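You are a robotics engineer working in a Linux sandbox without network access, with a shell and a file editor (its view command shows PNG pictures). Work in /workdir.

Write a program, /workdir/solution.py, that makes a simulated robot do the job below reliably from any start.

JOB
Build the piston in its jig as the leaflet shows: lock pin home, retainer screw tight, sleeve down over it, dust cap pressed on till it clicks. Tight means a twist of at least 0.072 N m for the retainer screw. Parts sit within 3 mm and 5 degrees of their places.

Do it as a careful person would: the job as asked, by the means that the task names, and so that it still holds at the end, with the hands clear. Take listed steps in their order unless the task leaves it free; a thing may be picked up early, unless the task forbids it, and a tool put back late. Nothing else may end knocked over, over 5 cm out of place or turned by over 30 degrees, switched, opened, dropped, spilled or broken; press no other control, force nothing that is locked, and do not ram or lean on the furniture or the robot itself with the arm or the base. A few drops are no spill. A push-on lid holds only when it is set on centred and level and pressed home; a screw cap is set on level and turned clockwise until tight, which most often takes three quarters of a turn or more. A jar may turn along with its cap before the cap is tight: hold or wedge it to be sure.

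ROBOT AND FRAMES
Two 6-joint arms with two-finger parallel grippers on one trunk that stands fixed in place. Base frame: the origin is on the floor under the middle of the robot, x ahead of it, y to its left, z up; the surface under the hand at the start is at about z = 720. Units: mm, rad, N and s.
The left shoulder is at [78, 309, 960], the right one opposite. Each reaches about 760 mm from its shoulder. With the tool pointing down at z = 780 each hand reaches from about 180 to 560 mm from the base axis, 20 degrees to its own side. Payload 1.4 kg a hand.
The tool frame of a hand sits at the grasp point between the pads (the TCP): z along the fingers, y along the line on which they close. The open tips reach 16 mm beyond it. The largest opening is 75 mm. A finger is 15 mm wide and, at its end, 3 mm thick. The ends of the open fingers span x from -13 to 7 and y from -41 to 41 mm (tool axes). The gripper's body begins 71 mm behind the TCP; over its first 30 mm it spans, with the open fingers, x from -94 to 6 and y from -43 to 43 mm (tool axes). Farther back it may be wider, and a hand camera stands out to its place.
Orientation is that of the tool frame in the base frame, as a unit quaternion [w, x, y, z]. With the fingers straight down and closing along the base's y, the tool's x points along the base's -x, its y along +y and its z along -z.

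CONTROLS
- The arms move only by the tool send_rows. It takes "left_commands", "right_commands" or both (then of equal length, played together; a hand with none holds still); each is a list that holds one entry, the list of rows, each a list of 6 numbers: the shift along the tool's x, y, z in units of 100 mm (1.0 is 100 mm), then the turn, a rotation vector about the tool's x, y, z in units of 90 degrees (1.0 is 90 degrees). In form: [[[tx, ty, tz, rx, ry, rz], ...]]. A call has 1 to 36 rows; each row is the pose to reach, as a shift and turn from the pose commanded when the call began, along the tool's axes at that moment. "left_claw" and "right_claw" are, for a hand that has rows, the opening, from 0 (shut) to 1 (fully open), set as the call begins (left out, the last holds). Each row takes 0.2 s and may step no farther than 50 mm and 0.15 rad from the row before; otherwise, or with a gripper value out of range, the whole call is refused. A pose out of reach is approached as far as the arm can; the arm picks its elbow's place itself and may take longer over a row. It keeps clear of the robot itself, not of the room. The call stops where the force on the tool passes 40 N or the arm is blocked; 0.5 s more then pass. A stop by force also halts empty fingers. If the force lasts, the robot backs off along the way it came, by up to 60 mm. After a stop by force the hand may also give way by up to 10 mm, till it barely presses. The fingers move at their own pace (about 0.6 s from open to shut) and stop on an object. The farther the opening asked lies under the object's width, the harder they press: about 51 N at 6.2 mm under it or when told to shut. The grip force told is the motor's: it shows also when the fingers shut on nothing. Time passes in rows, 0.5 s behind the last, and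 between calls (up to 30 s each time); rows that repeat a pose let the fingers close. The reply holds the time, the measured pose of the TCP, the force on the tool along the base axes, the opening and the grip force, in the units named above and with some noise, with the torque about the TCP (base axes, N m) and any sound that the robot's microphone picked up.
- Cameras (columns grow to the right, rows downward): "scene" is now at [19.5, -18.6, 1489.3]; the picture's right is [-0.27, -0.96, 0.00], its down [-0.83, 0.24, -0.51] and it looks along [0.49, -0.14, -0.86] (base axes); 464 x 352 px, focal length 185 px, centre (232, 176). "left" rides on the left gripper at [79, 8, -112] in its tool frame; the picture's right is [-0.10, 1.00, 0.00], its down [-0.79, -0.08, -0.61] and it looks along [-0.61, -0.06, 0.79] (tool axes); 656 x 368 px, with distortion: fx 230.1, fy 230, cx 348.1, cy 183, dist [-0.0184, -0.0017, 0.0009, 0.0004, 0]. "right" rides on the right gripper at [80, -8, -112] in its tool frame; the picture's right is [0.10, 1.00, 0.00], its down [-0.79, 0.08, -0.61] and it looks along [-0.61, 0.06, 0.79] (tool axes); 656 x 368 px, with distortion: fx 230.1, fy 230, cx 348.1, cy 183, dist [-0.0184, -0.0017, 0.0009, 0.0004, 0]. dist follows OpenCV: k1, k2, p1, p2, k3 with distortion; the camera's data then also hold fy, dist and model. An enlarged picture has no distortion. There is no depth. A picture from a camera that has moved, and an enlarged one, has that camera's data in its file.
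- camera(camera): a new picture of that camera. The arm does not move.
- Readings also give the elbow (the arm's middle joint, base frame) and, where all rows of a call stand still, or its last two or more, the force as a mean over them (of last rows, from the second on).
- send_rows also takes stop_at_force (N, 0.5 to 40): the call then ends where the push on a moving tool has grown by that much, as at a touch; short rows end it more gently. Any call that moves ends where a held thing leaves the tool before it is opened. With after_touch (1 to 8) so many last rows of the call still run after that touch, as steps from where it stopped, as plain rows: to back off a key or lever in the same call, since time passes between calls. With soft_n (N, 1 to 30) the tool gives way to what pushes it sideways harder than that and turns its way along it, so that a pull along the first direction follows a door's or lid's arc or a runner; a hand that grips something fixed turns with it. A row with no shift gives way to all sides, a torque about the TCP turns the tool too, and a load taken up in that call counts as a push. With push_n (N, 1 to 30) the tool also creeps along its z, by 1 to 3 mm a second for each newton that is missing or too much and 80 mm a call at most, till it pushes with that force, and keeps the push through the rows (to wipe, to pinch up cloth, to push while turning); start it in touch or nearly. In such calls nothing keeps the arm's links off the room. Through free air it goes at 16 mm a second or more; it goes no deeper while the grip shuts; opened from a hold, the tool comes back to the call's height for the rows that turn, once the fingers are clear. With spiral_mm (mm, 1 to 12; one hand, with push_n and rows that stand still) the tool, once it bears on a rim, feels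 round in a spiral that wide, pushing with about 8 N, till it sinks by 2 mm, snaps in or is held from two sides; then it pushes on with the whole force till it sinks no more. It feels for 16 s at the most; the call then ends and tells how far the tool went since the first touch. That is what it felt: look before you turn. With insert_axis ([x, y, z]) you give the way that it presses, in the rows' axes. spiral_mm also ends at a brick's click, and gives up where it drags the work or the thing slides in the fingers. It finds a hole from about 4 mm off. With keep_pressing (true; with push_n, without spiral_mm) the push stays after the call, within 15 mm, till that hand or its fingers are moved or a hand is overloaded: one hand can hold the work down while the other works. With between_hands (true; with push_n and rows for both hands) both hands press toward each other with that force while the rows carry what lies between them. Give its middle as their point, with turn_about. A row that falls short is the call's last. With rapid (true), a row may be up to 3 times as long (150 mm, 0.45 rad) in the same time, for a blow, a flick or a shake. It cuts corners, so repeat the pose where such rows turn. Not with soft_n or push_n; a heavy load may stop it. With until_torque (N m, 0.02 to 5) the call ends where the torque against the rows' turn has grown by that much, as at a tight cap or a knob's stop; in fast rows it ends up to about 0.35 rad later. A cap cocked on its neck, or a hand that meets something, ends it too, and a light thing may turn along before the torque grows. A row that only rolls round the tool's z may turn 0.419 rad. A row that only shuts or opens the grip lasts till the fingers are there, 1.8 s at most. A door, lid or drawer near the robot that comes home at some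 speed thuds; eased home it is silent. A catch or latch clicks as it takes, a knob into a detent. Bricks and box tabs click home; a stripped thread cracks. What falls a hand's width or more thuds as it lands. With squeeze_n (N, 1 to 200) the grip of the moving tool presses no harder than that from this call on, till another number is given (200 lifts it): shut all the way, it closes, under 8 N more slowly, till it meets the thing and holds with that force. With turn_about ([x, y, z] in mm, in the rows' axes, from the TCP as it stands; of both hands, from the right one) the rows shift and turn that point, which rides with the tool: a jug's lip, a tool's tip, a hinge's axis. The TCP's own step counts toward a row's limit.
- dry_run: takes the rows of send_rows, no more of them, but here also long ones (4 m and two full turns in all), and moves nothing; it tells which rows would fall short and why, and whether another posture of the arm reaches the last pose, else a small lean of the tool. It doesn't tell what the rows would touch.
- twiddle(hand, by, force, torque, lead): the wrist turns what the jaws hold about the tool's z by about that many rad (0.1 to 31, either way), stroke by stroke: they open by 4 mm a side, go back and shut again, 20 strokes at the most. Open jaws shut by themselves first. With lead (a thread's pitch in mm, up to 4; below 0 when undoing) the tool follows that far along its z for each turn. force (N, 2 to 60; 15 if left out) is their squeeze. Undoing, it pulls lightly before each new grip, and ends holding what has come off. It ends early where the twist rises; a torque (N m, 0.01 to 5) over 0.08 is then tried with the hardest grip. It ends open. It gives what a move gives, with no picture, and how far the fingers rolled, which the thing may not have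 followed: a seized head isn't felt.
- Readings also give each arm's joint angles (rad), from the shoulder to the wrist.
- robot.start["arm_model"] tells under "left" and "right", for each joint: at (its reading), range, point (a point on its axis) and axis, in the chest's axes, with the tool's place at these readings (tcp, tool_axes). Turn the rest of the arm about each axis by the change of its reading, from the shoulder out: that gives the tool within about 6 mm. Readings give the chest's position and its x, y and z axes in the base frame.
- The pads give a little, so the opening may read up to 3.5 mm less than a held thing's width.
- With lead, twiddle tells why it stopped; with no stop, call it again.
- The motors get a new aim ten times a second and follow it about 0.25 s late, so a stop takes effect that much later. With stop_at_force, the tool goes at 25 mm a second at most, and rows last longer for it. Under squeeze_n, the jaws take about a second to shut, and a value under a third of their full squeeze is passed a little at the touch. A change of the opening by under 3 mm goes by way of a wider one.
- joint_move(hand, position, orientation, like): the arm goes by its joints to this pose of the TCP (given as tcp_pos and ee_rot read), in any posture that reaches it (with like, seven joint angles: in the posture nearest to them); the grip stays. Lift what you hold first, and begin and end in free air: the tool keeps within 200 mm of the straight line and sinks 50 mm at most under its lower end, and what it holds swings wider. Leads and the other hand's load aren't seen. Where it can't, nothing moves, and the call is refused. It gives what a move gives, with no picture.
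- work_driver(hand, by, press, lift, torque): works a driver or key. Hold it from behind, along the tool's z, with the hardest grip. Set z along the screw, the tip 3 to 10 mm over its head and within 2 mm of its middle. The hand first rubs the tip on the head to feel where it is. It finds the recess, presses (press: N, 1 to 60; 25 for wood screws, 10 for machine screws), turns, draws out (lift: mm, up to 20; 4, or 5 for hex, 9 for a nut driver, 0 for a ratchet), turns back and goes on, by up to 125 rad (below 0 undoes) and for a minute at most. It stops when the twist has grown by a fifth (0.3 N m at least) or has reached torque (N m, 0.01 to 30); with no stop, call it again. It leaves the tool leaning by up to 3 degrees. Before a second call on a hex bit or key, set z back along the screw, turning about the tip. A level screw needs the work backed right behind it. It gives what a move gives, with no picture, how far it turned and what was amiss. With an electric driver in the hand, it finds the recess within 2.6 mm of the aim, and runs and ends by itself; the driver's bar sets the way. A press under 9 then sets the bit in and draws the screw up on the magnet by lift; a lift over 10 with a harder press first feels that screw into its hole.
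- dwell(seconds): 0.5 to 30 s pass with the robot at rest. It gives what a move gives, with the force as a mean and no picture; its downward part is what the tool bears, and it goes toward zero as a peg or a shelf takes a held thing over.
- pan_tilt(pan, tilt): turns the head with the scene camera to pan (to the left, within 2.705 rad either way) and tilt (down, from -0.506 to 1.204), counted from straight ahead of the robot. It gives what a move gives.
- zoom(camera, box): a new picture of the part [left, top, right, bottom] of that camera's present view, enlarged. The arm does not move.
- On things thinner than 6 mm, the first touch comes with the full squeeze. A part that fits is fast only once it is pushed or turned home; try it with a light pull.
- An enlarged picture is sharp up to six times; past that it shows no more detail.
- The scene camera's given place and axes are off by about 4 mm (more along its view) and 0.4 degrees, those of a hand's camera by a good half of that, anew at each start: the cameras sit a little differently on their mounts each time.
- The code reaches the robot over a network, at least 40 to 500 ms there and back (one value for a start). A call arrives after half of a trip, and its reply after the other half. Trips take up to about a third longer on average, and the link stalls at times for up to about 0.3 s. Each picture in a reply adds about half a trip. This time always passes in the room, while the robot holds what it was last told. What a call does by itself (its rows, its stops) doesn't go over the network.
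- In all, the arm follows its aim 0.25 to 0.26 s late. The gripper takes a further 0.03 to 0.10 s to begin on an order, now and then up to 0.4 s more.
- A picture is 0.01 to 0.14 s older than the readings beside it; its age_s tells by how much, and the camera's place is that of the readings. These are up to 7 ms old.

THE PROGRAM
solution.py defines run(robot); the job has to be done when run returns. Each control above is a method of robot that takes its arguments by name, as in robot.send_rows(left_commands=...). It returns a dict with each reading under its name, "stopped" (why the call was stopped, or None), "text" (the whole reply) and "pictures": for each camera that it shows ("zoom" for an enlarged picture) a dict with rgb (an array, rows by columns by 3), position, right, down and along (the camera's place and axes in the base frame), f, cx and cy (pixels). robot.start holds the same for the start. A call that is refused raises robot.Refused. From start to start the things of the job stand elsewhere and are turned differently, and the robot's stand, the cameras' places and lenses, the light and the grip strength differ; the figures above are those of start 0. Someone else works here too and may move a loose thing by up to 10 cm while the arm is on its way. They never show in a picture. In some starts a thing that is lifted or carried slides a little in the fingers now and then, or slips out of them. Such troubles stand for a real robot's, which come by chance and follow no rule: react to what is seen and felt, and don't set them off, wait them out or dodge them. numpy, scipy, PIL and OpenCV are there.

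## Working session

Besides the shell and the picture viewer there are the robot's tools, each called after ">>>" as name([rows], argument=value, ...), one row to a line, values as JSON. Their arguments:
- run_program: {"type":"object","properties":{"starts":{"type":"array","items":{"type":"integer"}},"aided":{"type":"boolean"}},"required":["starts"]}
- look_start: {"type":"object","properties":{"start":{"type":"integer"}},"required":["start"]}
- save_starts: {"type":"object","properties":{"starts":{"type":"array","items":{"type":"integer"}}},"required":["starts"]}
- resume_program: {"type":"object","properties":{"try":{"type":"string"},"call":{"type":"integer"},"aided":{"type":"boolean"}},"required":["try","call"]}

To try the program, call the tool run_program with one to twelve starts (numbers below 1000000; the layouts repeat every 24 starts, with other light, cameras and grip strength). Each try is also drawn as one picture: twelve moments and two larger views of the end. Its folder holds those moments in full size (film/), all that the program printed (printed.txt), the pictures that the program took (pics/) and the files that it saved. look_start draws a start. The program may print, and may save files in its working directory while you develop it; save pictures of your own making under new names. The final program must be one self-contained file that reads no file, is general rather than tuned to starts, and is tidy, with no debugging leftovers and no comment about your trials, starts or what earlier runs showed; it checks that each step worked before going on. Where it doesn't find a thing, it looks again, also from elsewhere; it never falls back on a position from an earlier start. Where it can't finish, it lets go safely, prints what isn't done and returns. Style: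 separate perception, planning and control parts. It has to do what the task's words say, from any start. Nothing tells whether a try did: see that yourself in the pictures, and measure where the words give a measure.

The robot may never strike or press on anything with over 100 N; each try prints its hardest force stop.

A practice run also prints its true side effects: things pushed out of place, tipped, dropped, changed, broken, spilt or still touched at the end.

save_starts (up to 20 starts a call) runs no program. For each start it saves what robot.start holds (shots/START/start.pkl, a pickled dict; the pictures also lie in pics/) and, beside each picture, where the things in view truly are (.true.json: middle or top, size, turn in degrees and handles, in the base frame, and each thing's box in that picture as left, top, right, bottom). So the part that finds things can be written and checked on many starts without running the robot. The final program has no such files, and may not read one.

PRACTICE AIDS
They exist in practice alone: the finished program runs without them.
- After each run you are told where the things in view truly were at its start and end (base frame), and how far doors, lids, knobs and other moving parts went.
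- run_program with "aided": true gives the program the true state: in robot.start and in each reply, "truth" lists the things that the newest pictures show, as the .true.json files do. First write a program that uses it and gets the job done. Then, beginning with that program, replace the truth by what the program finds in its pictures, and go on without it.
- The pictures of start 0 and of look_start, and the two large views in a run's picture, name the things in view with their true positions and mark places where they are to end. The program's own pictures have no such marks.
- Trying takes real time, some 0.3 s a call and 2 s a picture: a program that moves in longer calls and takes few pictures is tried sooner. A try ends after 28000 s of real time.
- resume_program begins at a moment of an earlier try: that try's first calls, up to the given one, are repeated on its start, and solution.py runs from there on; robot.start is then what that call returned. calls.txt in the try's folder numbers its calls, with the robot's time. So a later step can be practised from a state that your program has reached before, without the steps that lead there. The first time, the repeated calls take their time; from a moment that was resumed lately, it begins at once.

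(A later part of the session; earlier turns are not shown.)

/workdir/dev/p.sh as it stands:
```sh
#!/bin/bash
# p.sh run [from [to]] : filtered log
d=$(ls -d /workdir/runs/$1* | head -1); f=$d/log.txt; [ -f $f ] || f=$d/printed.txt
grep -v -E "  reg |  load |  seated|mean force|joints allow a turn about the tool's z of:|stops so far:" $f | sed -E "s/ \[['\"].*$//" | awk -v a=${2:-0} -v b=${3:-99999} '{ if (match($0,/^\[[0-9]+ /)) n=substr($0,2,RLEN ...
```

```bash
cd /workdir; W=175 X="line_up" dev/p.sh 032_start13 280 325 | head -50; echo; W=175 X="line_up" dev/p.sh 032_start15 130 215 | head -80
```

```text
[280 592s] examine screw right  0.68 at [ 443.04 -547.8   727.46] [0.   0.01 1.  ] moved [0.24 0.71 0.  ] turn [-0.28  0.18  0.16] dz 0.9 scores [0.68]
[281 594s] line r off [-0.72  1.07 -1.25] rot [0.14 0.05 0.04]
[282 595s] line r off [ 0.37  1.03 -0.02] rot [ 0.12 -0.02  0.07]
[283 595s] refine screw score 0.70 seen 1.00 moved [-0.58  0.71  0.  ] turn [-0.05 -0.08  0.  ] dz 0.0
[284 598s] line r off [-0.12  1.18 -0.3 ] rot [0.23 0.14 0.12]
[285 600s] jaws r 0 -> 7.7
[286 602s] line r off [-0.84  1.14 -3.13] rot [0.28 0.38 0.05]
[293 618s] measure screw tip [ 3.64  0.7  27.07] axis [-0.58  0.27] spin 0.2
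[303 636s] measure screw tip [ 1.14 -1.73 18.04] axis [ 0.34 -0.08] spin 0.1
[304 642s] advance (1.0,) off [-0.23 -1.16  2.21] rot [-0.49  1.24  0.1 ]
[305 644s] advance (3.0,) off [ 0.37 -1.09 -0.08] rot [-0.5   1.24  0.09]
   [reply 306] stopped in row 5 (right hand): the force on the tool passed its limit at 40 N (the readings are from after the heard None False
[308 647s] feed None left -1.5
[313 648s] measure screw tip [ 1.02 -0.11  5.77] axis [ 1.22 -1.49] spin 0.2
[315 653s] jaws r 18.8 -> 18.6
[316 656s] line r off [-2.51 -0.88 -6.77] rot [-0.36  0.98  0.26]
[320 656s] inspect screw score 0.61 edges 0.67 worst 0.64 col 0.98 [ 0.31  0.43  4.92 -0.53  0.59  0.28] misfit [4.92 0.53 0.79]
[320 656s] choose_stroke right 15 tilt 5
[320 656s] choose_stroke right 7 tilt 10
[322 669s] jaws r 21.0 -> 20.5
[324 675s] line r off [3.22 0.52 1.32] rot [ 0.32 -0.69  0.04]

[135 322s] measure pin tip [  0.71  -4.3  -61.75] axis [ 0.47 -0.41] spin -1.3
[142 333s] measure pin tip [  5.31  -5.21 -61.43] axis [ 1.39 -0.11] spin -1.2
[145 344s] advance (1.0,) off [-2.1   1.04  1.03] rot [-0.88  0.93  0.28]
[146 346s] advance (3.0,) off [-2.02  1.13  1.06] rot [-0.87  0.92  0.28]
[151 347s] measure pin tip [ -1.1    0.57 -55.31] axis [1.22 0.32] spin -1.0
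[152 353s]   lean F 0.0 off [-7.86 -0.97 -3.4 ] rot [-0.4   1.68  0.2 ] read [-2.2  0.3  1.2]
[153 355s]   lean F 1.2 off [-3.04 -1.05 -5.79] rot [ 0.14  1.01 -0.1 ] read [-0.1  1.1 -2.9]
[154 358s]   lean F 2.2 off [-2.32 -0.63 -4.67] rot [-0.43  0.53  0.32] read [-4.  -1.1 -3.6]
[155 362s]   lean F 2.0 off [-3.74 -1.5  -4.59] rot [-0.24  0.55 -0.38] read [-5.1 -0.3 -1.4]
[156 365s]   lean F 2.6 off [-3.07 -1.12 -4.24] rot [-0.62  0.52  0.73] read [-7.1 -0.1 -1.7]
[157 368s]   lean F 3.4 off [-2.83 -0.88 -3.87] rot [ 0.17  0.41 -1.01] read [-6.   1.7 -1.5]
   [reply 158] stopped in row 14 (right hand): the arm was blocked; the commanded pose is now the measured one heard None False
[160 374s] feed None left 33.2
[165 375s] measure pin tip [  5.34  -0.72 -56.05] axis [1.3  0.96] spin -0.7
[167 383s] line r off [-1.44 -2.64 -3.47] rot [-0.24  0.48 -0.59]
[171 383s] measure pin tip [  5.56  -3.51 -67.2 ] axis [ 1.18 -0.69] spin -0.2
[178 393s] measure pin tip [  1.13  -4.76 -61.65] axis [0.28 0.35] spin -0.8
[186 406s] measure pin tip [  4.14  -4.08 -64.01] axis [1.6  0.42] spin -0.1
[194 419s] measure pin tip [  1.15  -4.71 -62.5 ] axis [0.67 0.09] spin -0.3
[199 434s] advance (1.0,) off [-2.01  0.03  0.34] rot [ 1.23 -1.49  0.13]
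[200 436s] advance (3.0,) off [-1.93  0.21  0.37] rot [ 1.24 -1.5   0.14]
[201 438s]   lean F 0.0 off [-8.3  -0.41 -4.39] rot [-0.26  1.91  0.61] read [-3.7 -0.4  0.6]
[202 439s]   lean F 1.2 off [-2.36 -2.46 -6.23] rot [ 0.09  0.82 -0.23] read [-0.2  1.1 -2.4]
[203 441s]   lean F 1.2 off [-3.54 -2.68 -5.83] rot [ 0.02  0.82 -0.22] read [-4.2  0.3 -2.5]
[204 445s]   lean F 2.2 off [-2.66 -2.39 -4.67] rot [-0.56  0.46  0.51] read [-5.8 -1.7 -1.6]
[205 448s]   lean F 2.6 off [-2.58 -1.98 -4.22] rot [ 0.28  0.35 -1.31] read [-5.  -0.8 -2. ]
[206 451s]   lean F 3.4 off [-2.85  0.36 -3.83] rot [-0.46  0.29  0.89] read [-6.3  0.5 -2.5]
   [reply 207] stopped in row 14 (right hand): the arm was blocked; the commanded pose is now the measured one heard None False
[209 457s] feed None left 33.1
[214 458s] measure pin tip [  5.1   -0.49 -56.88] axis [ 1.65 -0.46] spin -0.1
```

```bash
cd /workdir; W=175 X="line_up|lean" dev/p.sh 032_start14 296 372 | head -60; echo; W=175 X="line_up|lean|line [lr]" dev/p.sh 032_start15 372 500 | head -50
```

```text
[298 636s] inspect retainer score 0.58 edges 0.69 worst 0.54 col 0.84 [ 0.07  0.42  0.41 -0.05  0.26  9.96] misfit [0.41 0.43 0.26]
== checkpoint retainer call 298 t 636 cpu 131
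== real 713
[298 636s] choose screw right hold 0 seat cost 3.3 spare 18 skew 0 tilt 30 slope 0 | tilt 30 slope 0
[300 647s] jaws r 75.0 -> 74.7
[302 649s] examine screw right  0.72 at [ 623.73 -184.64  727.46] [-0.  0.  1.] moved [-1.54  3.47  0.  ] turn [-0.18 -0.09 -0.93] dz 0.9 scores [0.72]
[303 652s] line r off [0.74 1.93 0.48] rot [ 0.15 -0.34  0.31]
[304 654s] line r off [0.25 1.1  2.17] rot [ 0.09 -0.08  0.24]
[305 654s] refine screw score 0.90 seen 1.00 moved [-0.06 -3.11  0.  ] turn [ 0.08 -0.21  0.  ] dz -0.5
[306 656s] line r off [1.98 1.14 3.  ] rot [-0.03 -0.28  0.24]
[307 658s] advance (-0.3,) off [0.65 2.15 1.02] rot [-0.09  0.02  0.36]
[308 660s] advance (-0.3,) off [0.19 2.82 0.48] rot [-0.09  0.08  0.41]
[309 661s] line r off [-1.61  0.34 -5.19] rot [-0.12  0.55  0.08]
[310 663s] line r off [-0.08  1.61  1.49] rot [-0.01 -0.05  0.2 ]
[312 667s] advance (-3,) off [0.7  1.26 2.62] rot [-0.26 -0.41  0.06]
[313 669s] advance (-0.3,) off [-0.3   1.35 -0.04] rot [-0.3  -0.15  0.08]
[314 671s] jaws r 0 -> 0.1
[316 675s] jaws r 26.8 -> 26.9
[317 677s] line r off [1.46 0.39 1.43] rot [ 0.04 -0.32  0.03]
screw: the fingers did not shut on the screw as they should
[324 682s] likely screw [[684.0, -187.0, 724.0], [673.0, -184.0, 735.0], [582.0, -135.0, 735.0], [445.0, -407.0, 728.0], [589.0, -141.0, 724.0]]
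[325 690s] jaws r 75.0 -> 74.6
[327 698s] examine screw right {'fallen': True} 0.66 at [ 683.16 -186.51  725.67] [ 0.86 -0.14  0.5 ] moved [-0.4   0.54  2.1 ] turn [ -9.59 -18.87  -9.84] dz 3.4 scores [0.35
[327 698s] choose screw right hold 1 LAY cost 12.1 spare 18 skew 0 tilt 44 slope 1 | tilt 25 slope 0
[329 710s] examine screw right  0.44 at [ 680.04 -187.37  725.67] [0.87 0.01 0.49] moved [-3.12 -0.86  0.  ] turn [0.   0.05 9.41] dz -2.0 scores [0.44 0.37]
[329 710s] choose screw right hold 1 LAY cost 11.5 spare 18 skew 0 tilt 49 slope 1 | tilt 30 slope 0
[331 716s] examine screw right  0.46 at [ 679.82 -187.64  725.67] [ 0.87 -0.01  0.49] moved [-0.22 -0.27  0.  ] turn [ 0.01  0.09 -1.07] dz 0.3 scores [0.46 0.35]
[332 718s] line r off [-0.24  0.11  1.7 ] rot [ 0.29 -0.24 -0.34]
[333 720s] line r off [-3.1  -1.72 -3.97] rot [-0.12  0.72 -0.16]
[334 720s] refine screw score 0.50 seen 1.00 moved [-0.29  0.53  0.  ] turn [ 0.08  0.05 -0.14] dz 1.3
[335 723s] line r off [-0.7  -1.01 -0.11] rot [ 0.37  0.47 -0.43]
[336 725s] jaws r 0 -> 7.7
[337 727s] line r off [ 0.01 -0.29 -1.96] rot [-0.01  0.12 -0.05]
[341 741s] line r off [3.44 4.   3.38] rot [ 1.29 -0.74 -0.08]
[343 745s] jaws r 26.8 -> 26.9
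[344 748s] line r off [-1.15 -0.41  0.26] rot [ 0.13 -0.27  0.12]
[344 748s] choose screw left hold 1 seat cost 6.9 spare 18 skew 0 tilt -30 slope 0 | tilt 50 slope 0
[346 758s] jaws l 75.0 -> 74.9
[348 763s] examine screw left  0.53 at [365.1   67.56 723.62] [0.45 0.88 0.17] moved [5.1  7.56 0.  ] turn [0.  0.  2.7] dz 0.3 scores [0.53 0.41]
[349 765s] line l off [ 1.97 -1.67 -0.1 ] rot [ 0.04  0.2  -0.05]
[350 767s] line l off [-0.48 -0.87  0.16] rot [-0.13 -0.27  0.07]
[351 767s] refine screw score 0.55 seen 1.00 moved [0.24 0.35 0.  ] turn [ 0.1  -0.03 -0.1 ] dz -0.4
[352 770s] line l off [ 0.3  -1.28 -0.07] rot [-0.24 -0.28 -0.17]
[353 772s] jaws l 0 -> 7.6
[354 774s] line l off [-1.94  0.48 -3.46] rot [ 0.28  0.83 -0.06]
[361 792s] measure screw tip [ 2.23  3.01 26.8 ] axis [ 0.47 -2.76] spin -88.5
[362 797s] line l off [-1.89  0.57  0.29] rot [ 0.53  0.56 -0.27]
[369 805s] measure screw tip [-0.04 -2.52 15.94] axis [-0.74  1.02] spin -90.9

[372 762s] jaws r 54.2 -> 53.8
[377 765s] inspect retainer score 0.61 edges 0.69 worst 0.62 col 0.89 [-0.33 -0.09  0.29  0.1   0.35 40.16] misfit [0.29 0.34 0.36]
== checkpoint retainer call 377 t 765 cpu 165
== real 902
[377 765s] choose screw right hold 0 seat cost 2.9 spare 18 skew 0 tilt 20 slope 0 | tilt 19 slope 0
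[379 778s] jaws r 75.0 -> 74.9
[381 788s] examine screw right  0.62 at [ 484.22 -467.76  727.45] [-0. -0.  1.] moved [ 2.26 -2.68  0.  ] turn [ 0.07 -0.05  0.1 ] dz 0.8 scores [0.62]
[384 792s] refine screw score 0.75 seen 1.00 moved [-0.38  1.38  0.  ] turn [-0.17  0.06 -0.  ] dz -0.3
[388 799s] advance (-3,) off [ 0.64 -0.59  2.34] rot [-0.12 -0.11 -0.08]
[389 801s] advance (-0.3,) off [-0.46 -0.08 -0.01] rot [ 0.02  0.16 -0.08]
[390 803s] jaws r 0 -> 8.0
   [reply 393] stopped in row 13 (right hand): the held thing left the tool; the commanded pose is now the measured one heard None False
screw: the screw slipped out of the fingers
[402 815s] pick_out sleeve [ 422. -248.  746.] [-0.  0.  1.]
[402 815s] likely screw [[486.0, -475.0, 724.0], [479.0, -468.0, 735.0], [358.0, -338.0, 727.0], [353.0, -332.0, 739.0], [531.0, -132.0, 724.0]]
[403 823s] jaws r 75.0 -> 75.1
[405 827s] examine screw right {'fallen': True} 0.52 at [ 487.22 -477.91  723.62] [-0.36 -0.92  0.17] moved [ 1.55 -3.2  -0.01] turn [-0.06  0.02 10.57] dz 1.4 scores [0.3  0.
[405 827s] choose screw right hold 1 seat cost 7.0 spare 18 skew 0 tilt -29 slope 0 | tilt 50 slope 0
[407 835s] examine screw right  0.74 at [ 485.06 -476.68  723.62] [-0.37 -0.91  0.18] moved [-2.16  1.23  0.  ] turn [-0.03  0.01 -0.67] dz 0.1 scores [0.74]
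[410 839s] refine screw score 0.75 seen 1.00 moved [ 0.13 -0.21  0.  ] turn [-0.07  0.05  0.1 ] dz -0.0
[412 843s] advance (-0.3,) off [ 3.66 -1.63  3.25] rot [-0.49 -0.55 -0.07]
[413 845s] advance (-0.3,) off [ 3.51 -1.26  2.22] rot [-0.46 -0.49 -0.02]
[418 855s] advance (-3,) off [ 2.2  -0.85  4.  ] rot [-0.87 -0.21  0.45]
[419 857s] advance (-0.3,) off [ 1.57 -0.34  2.28] rot [-0.75 -0.07  0.44]
[420 859s] advance (-0.3,) off [ 1.72 -0.3   2.23] rot [-0.61  0.11  0.47]
[430 881s] advance (-3,) off [ 1.56 -0.93  2.64] rot [-1.09 -0.53  0.38]
[431 883s] advance (-0.3,) off [ 1.83 -1.2   2.51] rot [-0.89 -0.42  0.38]
[432 885s] advance (-0.3,) off [ 1.7  -1.29  2.52] rot [-0.88 -0.36  0.34]
[436 892s] advance (-3,) off [ 2.68 -1.16  5.38] rot [-0.88 -0.88  0.75]
[437 894s] advance (-0.3,) off [ 1.31 -0.27  2.16] rot [-0.63 -0.5   0.76]
[438 896s] advance (-0.3,) off [ 1.22 -0.35  2.17] rot [-0.49 -0.42  0.72]
[439 898s] jaws r 0 -> 7.2
   [reply 442] stopped in row 16 (right hand): the held thing left the tool; the commanded pose is now the measured one heard thud False
screw: the screw slipped out of the fingers
[451 914s] likely screw [[515.0, -412.0, 724.0], [508.0, -405.0, 735.0], [358.0, -338.0, 727.0], [353.0, -332.0, 739.0], [523.0, -130.0, 735.0]]
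[452 921s] jaws r 75.0 -> 75.1
[454 927s] examine screw right {'fallen': True} 0.47 at [ 515.94 -414.07  723.62] [-0.22 -0.96  0.18] moved [ 1.32 -2.51 -0.01] turn [-0.08  0.03  4.28] dz 0.0 scores [0.31 0.
[454 927s] choose screw right hold 1 seat cost 7.8 spare 18 skew 0 tilt -34 slope 0 | tilt 45 slope 0
[456 936s] examine screw right  0.62 at [ 515.25 -411.91  723.62] [-0.24 -0.96  0.18] moved [-0.69  2.16  0.  ] turn [-0.   -0.   -1.26] dz 0.3 scores [0.62]
[459 940s] refine screw score 0.64 seen 1.00 moved [-0.57 -0.76  0.  ] turn [0.01 0.03 0.17] dz -0.2
[461 944s] advance (-0.3,) off [-0.3  -0.64  1.84] rot [ 0.1  -0.11 -0.15]
[462 946s] advance (-0.3,) off [-0.48 -0.99  1.94] rot [ 0.15 -0.18 -0.15]
[463 948s] jaws r 0 -> 7.6
[472 976s] measure screw tip [-3.66  3.24 21.5 ] axis [-0.25 -1.15] spin -9.7
[482 993s] measure screw tip [ 1.71  0.76 16.35] axis [-0.82 -0.08] spin -10.1
[487 997s] measure screw tip [ 1.67 -0.12 16.4 ] axis [-0.92  0.35] spin -9.4
[488 1001s] advance (1.0,) off [-0.8   0.07 -0.22] rot [-0.17  0.1   0.6 ]
[489 1003s] feed None left -1.6
[494 1004s] measure screw tip [0.23 0.09 5.05] axis [0.5  0.21] spin -10.0
[496 1010s] jaws r 18.8 -> 18.9
```

```bash
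cd /workdir/dev; python3 vw.py 032_start14 '*c302_*' '*c305_*' '*c327_*' '*c334_*' -c 2 -s 0.98; sed -n 305,318p ../runs/032_start14/calls.txt
```

```text
101_c302_ex_screw_r.pkl 102_c305_rf_screw_r.pkl 104_c327_st_screw_r.pkl 107_c334_rf_screw_r.pkl 305 653.6 s zoom
306 655.7 s send_rows
307 657.7 s send_rows
308 659.7 s send_rows
309 661.4 s send_rows
310 662.9 s send_rows
311 665.3 s send_rows
312 667.3 s send_rows
313 669.3 s send_rows
314 671.3 s send_rows
315 672.5 s send_rows
316 674.7 s send_rows
317 677.3 s send_rows
318 682.5 s send_rows
```

View /tmp/a.png

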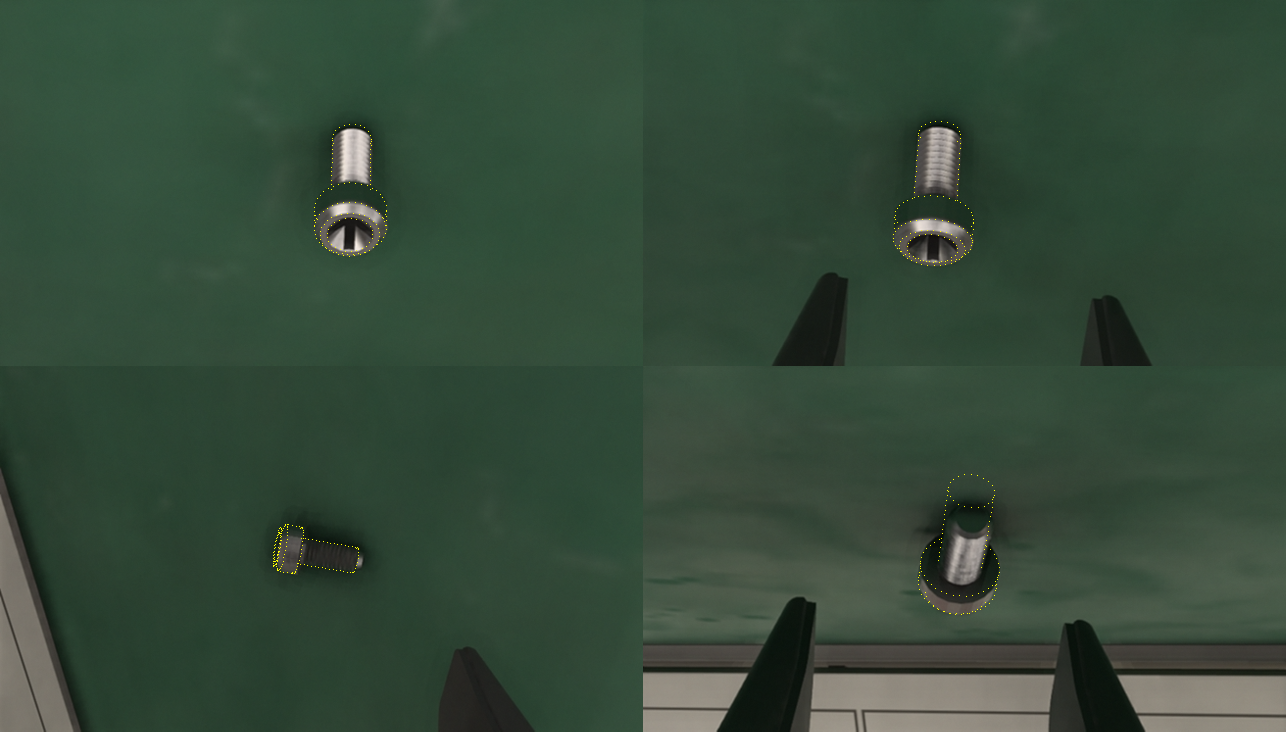

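```bash
cd /workdir; ls; wc -l src/*.py; diff -r src /tmp/src_032 && echo same
```

```text
build.py
dev
pics
runs
shots
solution.py
src
start0
    27 src/00_head.py
   109 src/10_geometry.py
   135 src/20_shapes.py
   185 src/21_things.py
    77 src/22_kinematics.py
   238 src/23_parts.py
   102 src/24_arm_model.py
   280 src/30_vision.py
   128 src/31_find.py
   328 src/32_eyes.py
   154 src/40_planner.py
   228 src/41_grasps.py
   278 src/50_arm.py
   120 src/60_cell.py
   126 src/61_handling.py
   180 src/62_fitting.py
   101 src/70_job.py
  2796 total
same
```

```bash
cd /workdir; cat src/00_head.py src/10_geometry.py src/20_shapes.py src/21_things.py
```

```text
"""Builds the sleeved piston in its jig, in the order of the leaflet.

The file has five parts: geometry, models, perception, planning and control; the job itself comes last.
Lengths are in mm and angles in rad. The world frame is the base frame, set true on the jig.
"""
import contextlib
import functools
import itertools

import cv2
import numpy as np
from numpy.lib.stride_tricks import sliding_window_view
from scipy.sparse.csgraph import dijkstra
from scipy.spatial import ConvexHull
from scipy.spatial.transform import Rotation


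class Trouble(Exception):
    """A step did not work and may be tried again."""


class NoWay(Trouble):
    """No free way leads to a posture."""


class Stopped(Trouble):
    """The robot has cut a move short."""
# ======================================================================================================
# Geometry
# ======================================================================================================

X, Y, Z = np.eye(3)
CROSS = np.array([np.cross(np.eye(3), axis).ravel() for axis in (X, Y, Z)])
DEG = np.pi / 180
norm = np.linalg.norm


def unit(v):
    v = np.asarray(v, float)
    return v / np.maximum(norm(v, axis=-1, keepdims=True), 1e-12)


def wrap(angle):
    return (angle + np.pi) % (2 * np.pi) - np.pi


def bearing(v):
    return np.arctan2(v[..., 1], v[..., 0])


def rotation(vector):
    vector = np.asarray(vector, float)
    angle = norm(vector, axis=-1)[..., None, None]
    K = (unit(vector) @ CROSS).reshape(vector.shape[:-1] + (3, 3))
    return np.eye(3) + np.sin(angle) * K + (1 - np.cos(angle)) * K @ K


def rotation_vector(R):
    return Rotation.from_matrix(R.reshape(-1, 3, 3)).as_rotvec().reshape(R.shape[:-1])


def frame(R=np.eye(3), p=(0, 0, 0)):
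    """A pose, or a stack of poses, as 4 x 4 matrices."""
    R, p = np.asarray(R, float), np.asarray(p, float)
    T = np.zeros(np.broadcast_shapes(R.shape[:-2], p.shape[:-1]) + (4, 4))
    T[..., :3, :3], T[..., :3, 3], T[..., 3, 3] = R, p, 1
    return T


def shift(p):
    return frame(p=p)


def spin(axis, angle):
    return frame(rotation(np.multiply.outer(angle, axis)))


def swung(T, point, angle):
    """The pose turned about the upright through a point."""
    return shift(point) @ spin(Z, angle) @ shift(-point) @ T


def inv(T):
    R = np.swapaxes(T[..., :3, :3], -1, -2)
    return frame(R, -(R @ T[..., :3, 3:])[..., 0])


def place(T, points):
    """The points, given in the frame T, in the frame that T is given in."""
    points = np.asarray(points, float)
    origin = T[..., :3, 3] if points.ndim == 1 else T[..., None, :3, 3]
    return points @ np.swapaxes(T[..., :3, :3], -1, -2) + origin


def twist(x):
    x = np.asarray(x, float)
    return frame(rotation(x[..., 3:]), x[..., :3])


def untwist(T):
    return np.concatenate([T[..., :3, 3], rotation_vector(T[..., :3, :3])], -1)


def adjoint(T):
    """Carries a small twist from the frame T into the frame that T is given in."""
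    R = T[:3, :3]
    return np.block([[R, np.cross(T[:3, 3], R.T).T], [np.zeros((3, 3)), R]])


def turn_between(a, b):
    axis = np.cross(a, b)
    return rotation(unit(axis) * np.arctan2(norm(axis), np.dot(a, b)))


def angle_between(a, b):
    return np.arccos(np.clip(np.sum(unit(a) * unit(b), -1), -1, 1))


def between(A, B, count):
    """Poses on the straight way from A to B, both included."""
    t = np.linspace(0, 1, count + 1)[:, None]
    turn = rotation_vector(B[:3, :3] @ A[:3, :3].T)
    return frame(rotation(t * turn) @ A[:3, :3], A[:3, 3] + t * (B[:3, 3] - A[:3, 3]))


DOWN = spin(Y, np.pi)


def leaning(heading, tilt):
    """A tool with level jaws: straight down, then leaned by tilt toward heading, away from its camera."""
    return spin(Z, heading) @ spin(Y, -np.asarray(tilt)) @ DOWN


def grid(*axes):
    """All combinations of the values, one array for each axis."""
    return [a.ravel() for a in np.meshgrid(*axes, indexing="ij")]
# ======================================================================================================
# Models
# ======================================================================================================

HERE = np.eye(4)
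ALONG_X = spin(Y, np.pi / 2)


def ring(radius, z, count, arc=(0, 2 * np.pi)):
    a = arc[0] + (arc[1] - arc[0]) * (np.arange(count) + 0.5) / count
    return np.c_[radius * np.cos(a), radius * np.sin(a), np.full(count, z)]


def spaced(a, b, gap):
    count = max(2, round(norm(np.subtract(b, a)) / gap))
    return np.linspace(a, b, 2 * count + 1)[1::2]


class Hull:
    """A convex body that blocks the view."""

    def __init__(self, corners, shrink=0.35):
        self.corners = np.asarray(corners, float)
        planes = np.unique(ConvexHull(self.corners).equations.round(5), axis=0)
        self.normals, self.offsets = planes[:, :3], planes[:, 3] + shrink

    def hides(self, eye, points):
        a, b = self.normals @ eye + self.offsets, points @ self.normals.T + self.offsets
        t = a / np.where(abs(a - b) < 1e-9, 1e-9, a - b)
        enters, leaves = np.where((a > 0) & (b <= 0), t, 0).max(1), np.where((a <= 0) & (b > 0), t, 1).min(1)
        return (enters < leaves) & ~((a > 0) & (b > 0)).any(1)


class Tube:
    """A thin wall round the z axis that blocks the view."""

    def __init__(self, radius, bottom, top):
        self.radius, self.bottom, self.top = radius, bottom, top

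    def hides(self, eye, points):
        ways = eye - points
        a, b = (ways[:, :2] ** 2).sum(1) + 1e-9, (ways[:, :2] * points[:, :2]).sum(1)
        square = b ** 2 - a * ((points[:, :2] ** 2).sum(1) - self.radius ** 2)
        t = (np.outer([-1, 1], np.sqrt(abs(square))) - b) / a
        heights = points[:, 2] + t * ways[:, 2]
        return (square > 0) & ((t > 0) & (heights > self.bottom) & (heights < self.top)).any(0)


class Prism:
    """A box whose upright edges are rounded, up to a cylinder; it is what the hands keep clear of."""

    def __init__(self, pose, half, corner=0.0):
        self.pose, self.half, self.corner = pose, np.asarray(half, float), corner

    def moved(self, T):
        return Prism(T @ self.pose, self.half, self.corner)

    def distance(self, points):
        out = abs((points - self.pose[:3, 3]) @ self.pose[:3, :3]) - self.half + [self.corner, self.corner, 0]
        side = norm(np.maximum(out[..., :2], 0), axis=-1) + np.minimum(out[..., :2].max(-1), 0) - self.corner
        return np.hypot(np.maximum(side, 0), np.maximum(out[..., 2], 0)) + np.minimum(np.maximum(side, out[..., 2]), 0)


class Shape:
    """The edges, coloured surfaces and solid bodies of a thing, in its own frame."""

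    def __init__(self, gap=2.0):
        self.gap = gap
        self.edge_rows = np.zeros((0, 7))
        self.spots, self.spot_colours = np.zeros((0, 3)), []
        self.skin = np.zeros((0, 3))
        self.walls, self.hulls, self.tubes, self.prisms = [], [], [], []
        self.thread = None

    def edge(self, points, ways, weight):
        if weight:
            self.edge_rows = np.vstack([self.edge_rows, np.c_[points, ways, np.full(len(points), weight)]])

    def line(self, a, b, weight=1.0):
        points = spaced(a, b, self.gap)
        self.edge(points, np.tile(unit(np.subtract(b, a)), (len(points), 1)), weight)

    def circle(self, radius, z, weight=1.0, T=HERE, arc=(0, 2 * np.pi)):
        points = ring(radius, z, max(10, round(radius * (arc[1] - arc[0]) / self.gap)), arc)
        self.edge(place(T, points), unit(np.cross(Z, points)) @ T[:3, :3].T, weight)

    def paint(self, colour, points):
        if colour:
            self.spots = np.vstack([self.spots, points])
            self.spot_colours += [colour] * len(points)

    def drum(self, radius, bottom, top, colour=None, rims=(1, 1), T=HERE, bore=0.0, opaque=True):
        self.circle(radius, bottom, rims[0], T)
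        self.circle(radius, top, rims[1], T)
        self.walls.append((radius, spaced(bottom, top, self.gap), T))
        rims = np.vstack([ring(radius, bottom, 24), ring(radius, top, 24)])
        if opaque:
            self.hulls.append(Hull(place(T, rims)))
        self.prisms.append(Prism(T @ shift((bottom + top) / 2 * Z), [radius, radius, (top - bottom) / 2], radius))
        count = max(6, round(radius / self.gap))
        side = np.vstack([ring(radius, z, count) for z in spaced(bottom, top, 5 * self.gap)])
        ends = [ring(r, z, count) for r in spaced(bore, radius, 5 * self.gap) for z in (bottom, top)]
        self.paint(colour, place(T, np.vstack([side] + ends * opaque)))
        self.skin = np.vstack([self.skin, place(T, np.vstack([rims[::2], side[::2]]))])

    def block(self, low, high, colour=None, corner=0.0, weights=(1, 1, 1)):
        """weights: of the lower, the upright and the upper edges."""
        low, high = np.array(low, float), np.array(high, float)
        corners = np.array(list(itertools.product(*zip(low, high))))
        for a, b in itertools.combinations(corners, 2):
            if np.count_nonzero(a - b) == 1:
                trim = unit(b - a) * max(corner, 1) * (a[2] == b[2])
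                self.line(a + trim, b - trim, weights[1 if a[2] != b[2] else 0 if a[2] == low[2] else 2])
        self.hulls.append(Hull(corners))
        self.prisms.append(Prism(shift((low + high) / 2), (high - low) / 2, corner))
        steps = np.array(list(itertools.product([0, 0.2, 0.5, 0.8, 1], repeat=3)))
        self.paint(colour, low + steps[(steps % 1 == 0).sum(1) == 1] * (high - low))
        self.skin = np.vstack([self.skin, low + steps[(steps % 1 == 0).sum(1) > 1] * (high - low)])

    def edges(self, eye):
        """Rows of point, direction and weight, with the outlines of the round bodies as seen from eye."""
        rows = [self.edge_rows]
        for radius, heights, T in self.walls:
            local = (eye - T[:3, 3]) @ T[:3, :3]
            away = max(np.hypot(local[0], local[1]), 1e-6)
            for a in bearing(local) + np.array([-1, 1]) * np.arccos(min(1, radius / away)):
                points = place(T, [radius * np.cos(a), radius * np.sin(a), 0]) + heights[:, None] * T[:3, 2]
                rows.append(np.c_[points, np.tile(np.r_[T[:3, 2], away > 1.05 * radius], (len(points), 1))])
        return np.vstack(rows)

    def hides(self, eye, points):
        hidden = np.zeros(len(points), bool)
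        for body in self.hulls + self.tubes:
            hidden |= body.hides(eye, points)
        return hidden
TABLE = 720.0
PEDESTALS = {"seal": -25.0, "retainer": 55.0}


def jig_shape():
    """From the foot of the post; the pin's hole faces -x and the slot runs along y."""
    s = Shape(3.0)
    s.block([-62.5, -65.5, 0], [50.6, 65.5, 10.1], "orange", 6, (0.3, 0, 1))
    s.block([-30.84, -34.96, 10.1], [30.84, 34.96, 57.7], "blue")
    for x in (-59.8, -48):
        s.line([x, -33, 10.1], [x, 33, 10.1])
    for y in (-33, 33):
        s.line([-59.8, y, 10.1], [-48, y, 10.1])
    for radius in (9.17, 5.36):
        s.circle(radius, -30.84, 1.5, shift(33.5 * Z) @ ALONG_X)
    s.drum(23.75, 57.7, 80, rims=(0, 0))
    for middle, z in itertools.product((0, np.pi), (57.7, 80)):
        s.circle(23.75, z, arc=(middle - 1.15, middle + 1.15))
    for x in (-7.74, 7.74):
        s.line([x, -19, 80], [x, 19, 80])
    return s


def rod_shape(disc=23.55, thick=7.0, boss=8.4, top=11.9, drop=46.4, eye=19.6, half=6.1, race=13.2, hub=8.2,
              bore=6.0, wide=9.9, narrow=5.7, bend=8.0, web=4.1, tap=2.9):
    """From the underside of the disc, z toward the boss, x along the eye's bore."""
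    s = Shape()
    s.drum(disc, 0, thick, "metal", bore=8)
    s.drum(boss, thick, top, rims=(0.5, 1))
    s.circle(tap, top)
    E = shift(-drop * Z) @ ALONG_X
    s.drum(eye, -half, half, "metal", T=E, bore=6)
    for x in (-half, half):
        for radius, weight in ((race, 1), (hub, 1), (bore, 0.5)):
            s.circle(radius, x, weight, E)
    side = [(wide, 0), (wide, -bend), (narrow, 18.5 - drop)]
    for x, y in itertools.product((-web, web), (-1, 1)):
        for (y0, z0), (y1, z1) in zip(side, side[1:]):
            s.line([x, y * y0, z0], [x, y * y1, z1])
    s.hulls.append(Hull([[x, y * w, z] for x in (-web, web) for y in (-1, 1) for w, z in side]))
    s.prisms.append(Prism(shift(-14 * Z), [web, wide, 14]))
    return s


def pin_shape(shaft=5.15, length=57.0, point=4.15, knob=11.25, back=23.3, chamfer=1.5, face=10.0):
    """From the knob's shoulder, z toward the point."""
    s = Shape(1.6)
    s.drum(shaft, 0, length - 1.2, "metal", rims=(0.5, 0))
    s.circle(point, length)
    s.drum(knob, chamfer - back, -chamfer, "red", rims=(0.6, 0.6))
    s.circle(face, -back)
    s.circle(face, 0)
    return s


def seal_shape(outer=24.3, inner=22.65, height=6.9, hole=10.4, floor=2.25, foot=24.1, bevel=0.75):
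    s = Shape()
    s.drum(outer, bevel, height, "brown", rims=(0, 1), opaque=False)
    for radius, z in ((foot, bevel), (hole, bevel), (hole, floor), (inner, height - 0.1)):
        s.circle(radius, z)
    s.hulls.append(Hull(np.vstack([ring(foot, bevel, 24), ring(foot, floor, 24)])))
    s.tubes.append(Tube((outer + inner) / 2, bevel + 0.4, height - 0.5))
    s.paint("brown", np.vstack([ring(r, z, 16) for r in (13, 19) for z in (bevel, floor)]))
    s.skin = np.vstack([s.skin, ring(foot - bevel, 0, 12)])
    return s


def retainer_shape(radius=22.1, low=0.65, high=7.25, top=7.8, groove=12.95, hole=3.75, recess=11.4):
    s = Shape()
    s.drum(radius, low, high, "grey", bore=5)
    s.circle(groove, top, 0.7)
    s.circle(hole, top, 2)
    s.circle(recess, -0.3, 1.5)
    return s


def screw_shape(shank=2.42, length=11.4, head=4.4, rim=3.0, crown=3.64, top=3.95, recess=2.8, pitch=0.8):
    """From the underside of the head, z toward the recess."""
    s = Shape(0.7)
    s.drum(shank, -length, 0, "metal", rims=(1, 0))
    s.drum(head, 0, rim, "metal")
    s.circle(crown, top, 0.5)
    s.circle(recess, top, 0.5)
    s.thread = shank - 0.1, np.arange(1 - length, -pitch, pitch / 6)
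    return s


def sleeve_shape(body=27.8, flange=29.6, height=52.2, under=48.7, mouth=27.1, bore=25.0):
    s = Shape(2.5)
    s.drum(body, 0, under, "dark", rims=(1, 0), bore=25)
    s.drum(flange, under, height, rims=(0.5, 1))
    s.circle(mouth, height)
    s.circle(bore, 0)
    return s


def cap_shape(brim=29.9, under=4.8, upper=6.4, knob=10.9, shoulder=17.2, crown=9.35, top=19.0, plug=24.5, face=23.45):
    s = Shape()
    s.drum(plug, 0.9, under, rims=(0.6, 0))
    s.circle(face, -0.4, 0.6)
    s.paint("red", ring(15, 0, 12))
    s.skin = np.vstack([s.skin, ring(face, 0, 12)])
    s.drum(brim, under, upper, "red", bore=10)
    s.drum(knob, upper, shoulder, "red", rims=(0.5, 0.7))
    s.circle(crown, top, 0.5)
    return s


def board_shape(long=95.0, wide=45.0, thick=12.0):
    s = Shape(5.0)
    s.block([-long, -wide, 0], [long, wide, thick], "white", 6, (0.3, 0, 1))
    s.prisms += [Prism(shift([x, 0, 16]), [17, 17, 5], 17) for x in PEDESTALS.values()]
    return s


def stand_shape(deep=35.0, wide=52.5, height=70.0):
    """The block that holds the driver."""
    s = Shape(4.0)
    s.block([-deep, -wide, 0], [deep, wide, height], "dark", weights=(1, 0.6, 1))
    return s


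def fork_shape(half=36.0, thick=5.5, post=17.2, height=75.0):
    s = Shape(4.0)
    s.block([-half, -half, 0], [half, half, thick], "dark", 2, (1, 0, 0.6))
    s.drum(post, thick, height, "dark", rims=(0.3, 0.6))
    return s


def rest_shape(long=41.0, wide=22.0, thick=3.0):
    s = Shape(4.0)
    s.block([-long, -wide, 0], [long, wide, thick], "dark", 2, (1, 0, 0.6))
    s.prisms.append(Prism(shift(8 * Z), [long - 5, 14, 8]))
    return s


def driver_shape(deep=21.0, wide=21.0, low=99.5, top=208.0, fillet=7.3, panel=12.6, panel_low=114.3, panel_top=177.6,
                 nose=14.1, chin=82.1, neck=74.0, collar=6.8, bit=3.2, taper=6.0, berth=8.0):
    """From the point of the bit, z up the body; the way bar runs along x. The hands give it a berth."""
    s = Shape(2.5)
    inner = np.array(list(itertools.product((fillet - deep, deep - fillet), (fillet - wide, wide - fillet),
                                            (low + fillet, top - fillet))))
    ball = unit(list(itertools.product((0, 0.45, 1), repeat=3))[1:]) * fillet
    s.hulls.append(Hull(np.vstack([c + ball * np.sign(c - inner.mean(0)) for c in inner]), 0.1))
    for a, b in itertools.combinations(inner, 2):
        if np.count_nonzero(a - b) == 1:
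            s.walls.append((fillet, spaced(0, norm(b - a), s.gap), frame(turn_between(Z, unit(b - a)), a)))
    s.prisms += [Prism(shift((low + top) / 2 * Z), np.add([deep, wide, (top - low) / 2], berth), fillet + berth),
                 Prism(shift(90 * Z), np.add([27, 4, 5], berth), berth)]
    s.paint("yellow", [[x * deep, y, z] for x in (-1, 1) for y in (-12, 0, 12) for z in spaced(low, top, 15)])
    s.paint("yellow", [[x, y * wide, z] for x in (-15, 15) for y in (-1, 1) for z in spaced(low, top, 15)])
    s.skin = np.array([[x * deep, y * wide, z] for x in (-1, 1) for y in (-1, 1) for z in np.linspace(low, top, 6)])
    for y in (-wide, wide):
        corners = [[-panel, y, panel_low], [panel, y, panel_low], [panel, y, panel_top], [-panel, y, panel_top]]
        for a, b in zip(corners, np.roll(corners, 1, 0)):
            s.line(a, b, 1.5)
    s.drum(nose, chin, low, rims=(0.3, 0))
    s.hulls.append(Hull(np.vstack([ring(nose, chin, 16), ring(collar, neck, 16)])))
    s.circle(collar, neck, 0.5)
    s.drum(bit, taper, neck, rims=(0, 0))
    s.skin = np.vstack([s.skin, [0, 0, 0]])
    return s


@functools.lru_cache(None)
def hand_shape(opening):
    """The fingers and the gripper's body in the tool's frame; the fingers' straight side faces the hand's camera."""
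    s = Shape(1.5)
    front, back, tip, knee = 6.6, -5.8, 16.0, -10.7
    for side in (-1, 1):
        def at(x, out, z):
            return [x, side * (opening / 2 + out), z]

        s.line(at(front, 0.3, tip), at(front, 2.3, tip), 3)
        s.line(at(front - 1.5, 0, tip), at(back + 1, 0, tip), 2)
        s.line(at(back - 2, 0, tip - 2), at(-45, 1, -33))
        s.line(at(front, 2.8, tip - 1), at(front, 7.5, knee))
        s.line(at(front, 7.5, knee), at(front, 19.9, -40))
        end = ((front, tip, 2.6), (back, tip, 2.6), (-28, knee, 3), (front, knee, 7.5))
        root = ((front, knee, 7.5), (-28, knee, 3), (-80, -62, 12), (front, -40, 19.9), (front, -71, 27))
        s.hulls.append(Hull([at(x, out, z) for x, z, wide in end for out in (0, wide)]))
        s.hulls.append(Hull([at(x, out, z) for x, z, wide in root for out in (1, wide)]))
    s.hulls.append(Hull(list(itertools.product((-94, 6), (-43, 43), (-71, -101)))))
    s.skin = s.edge_rows[:, :3]
    return s
```

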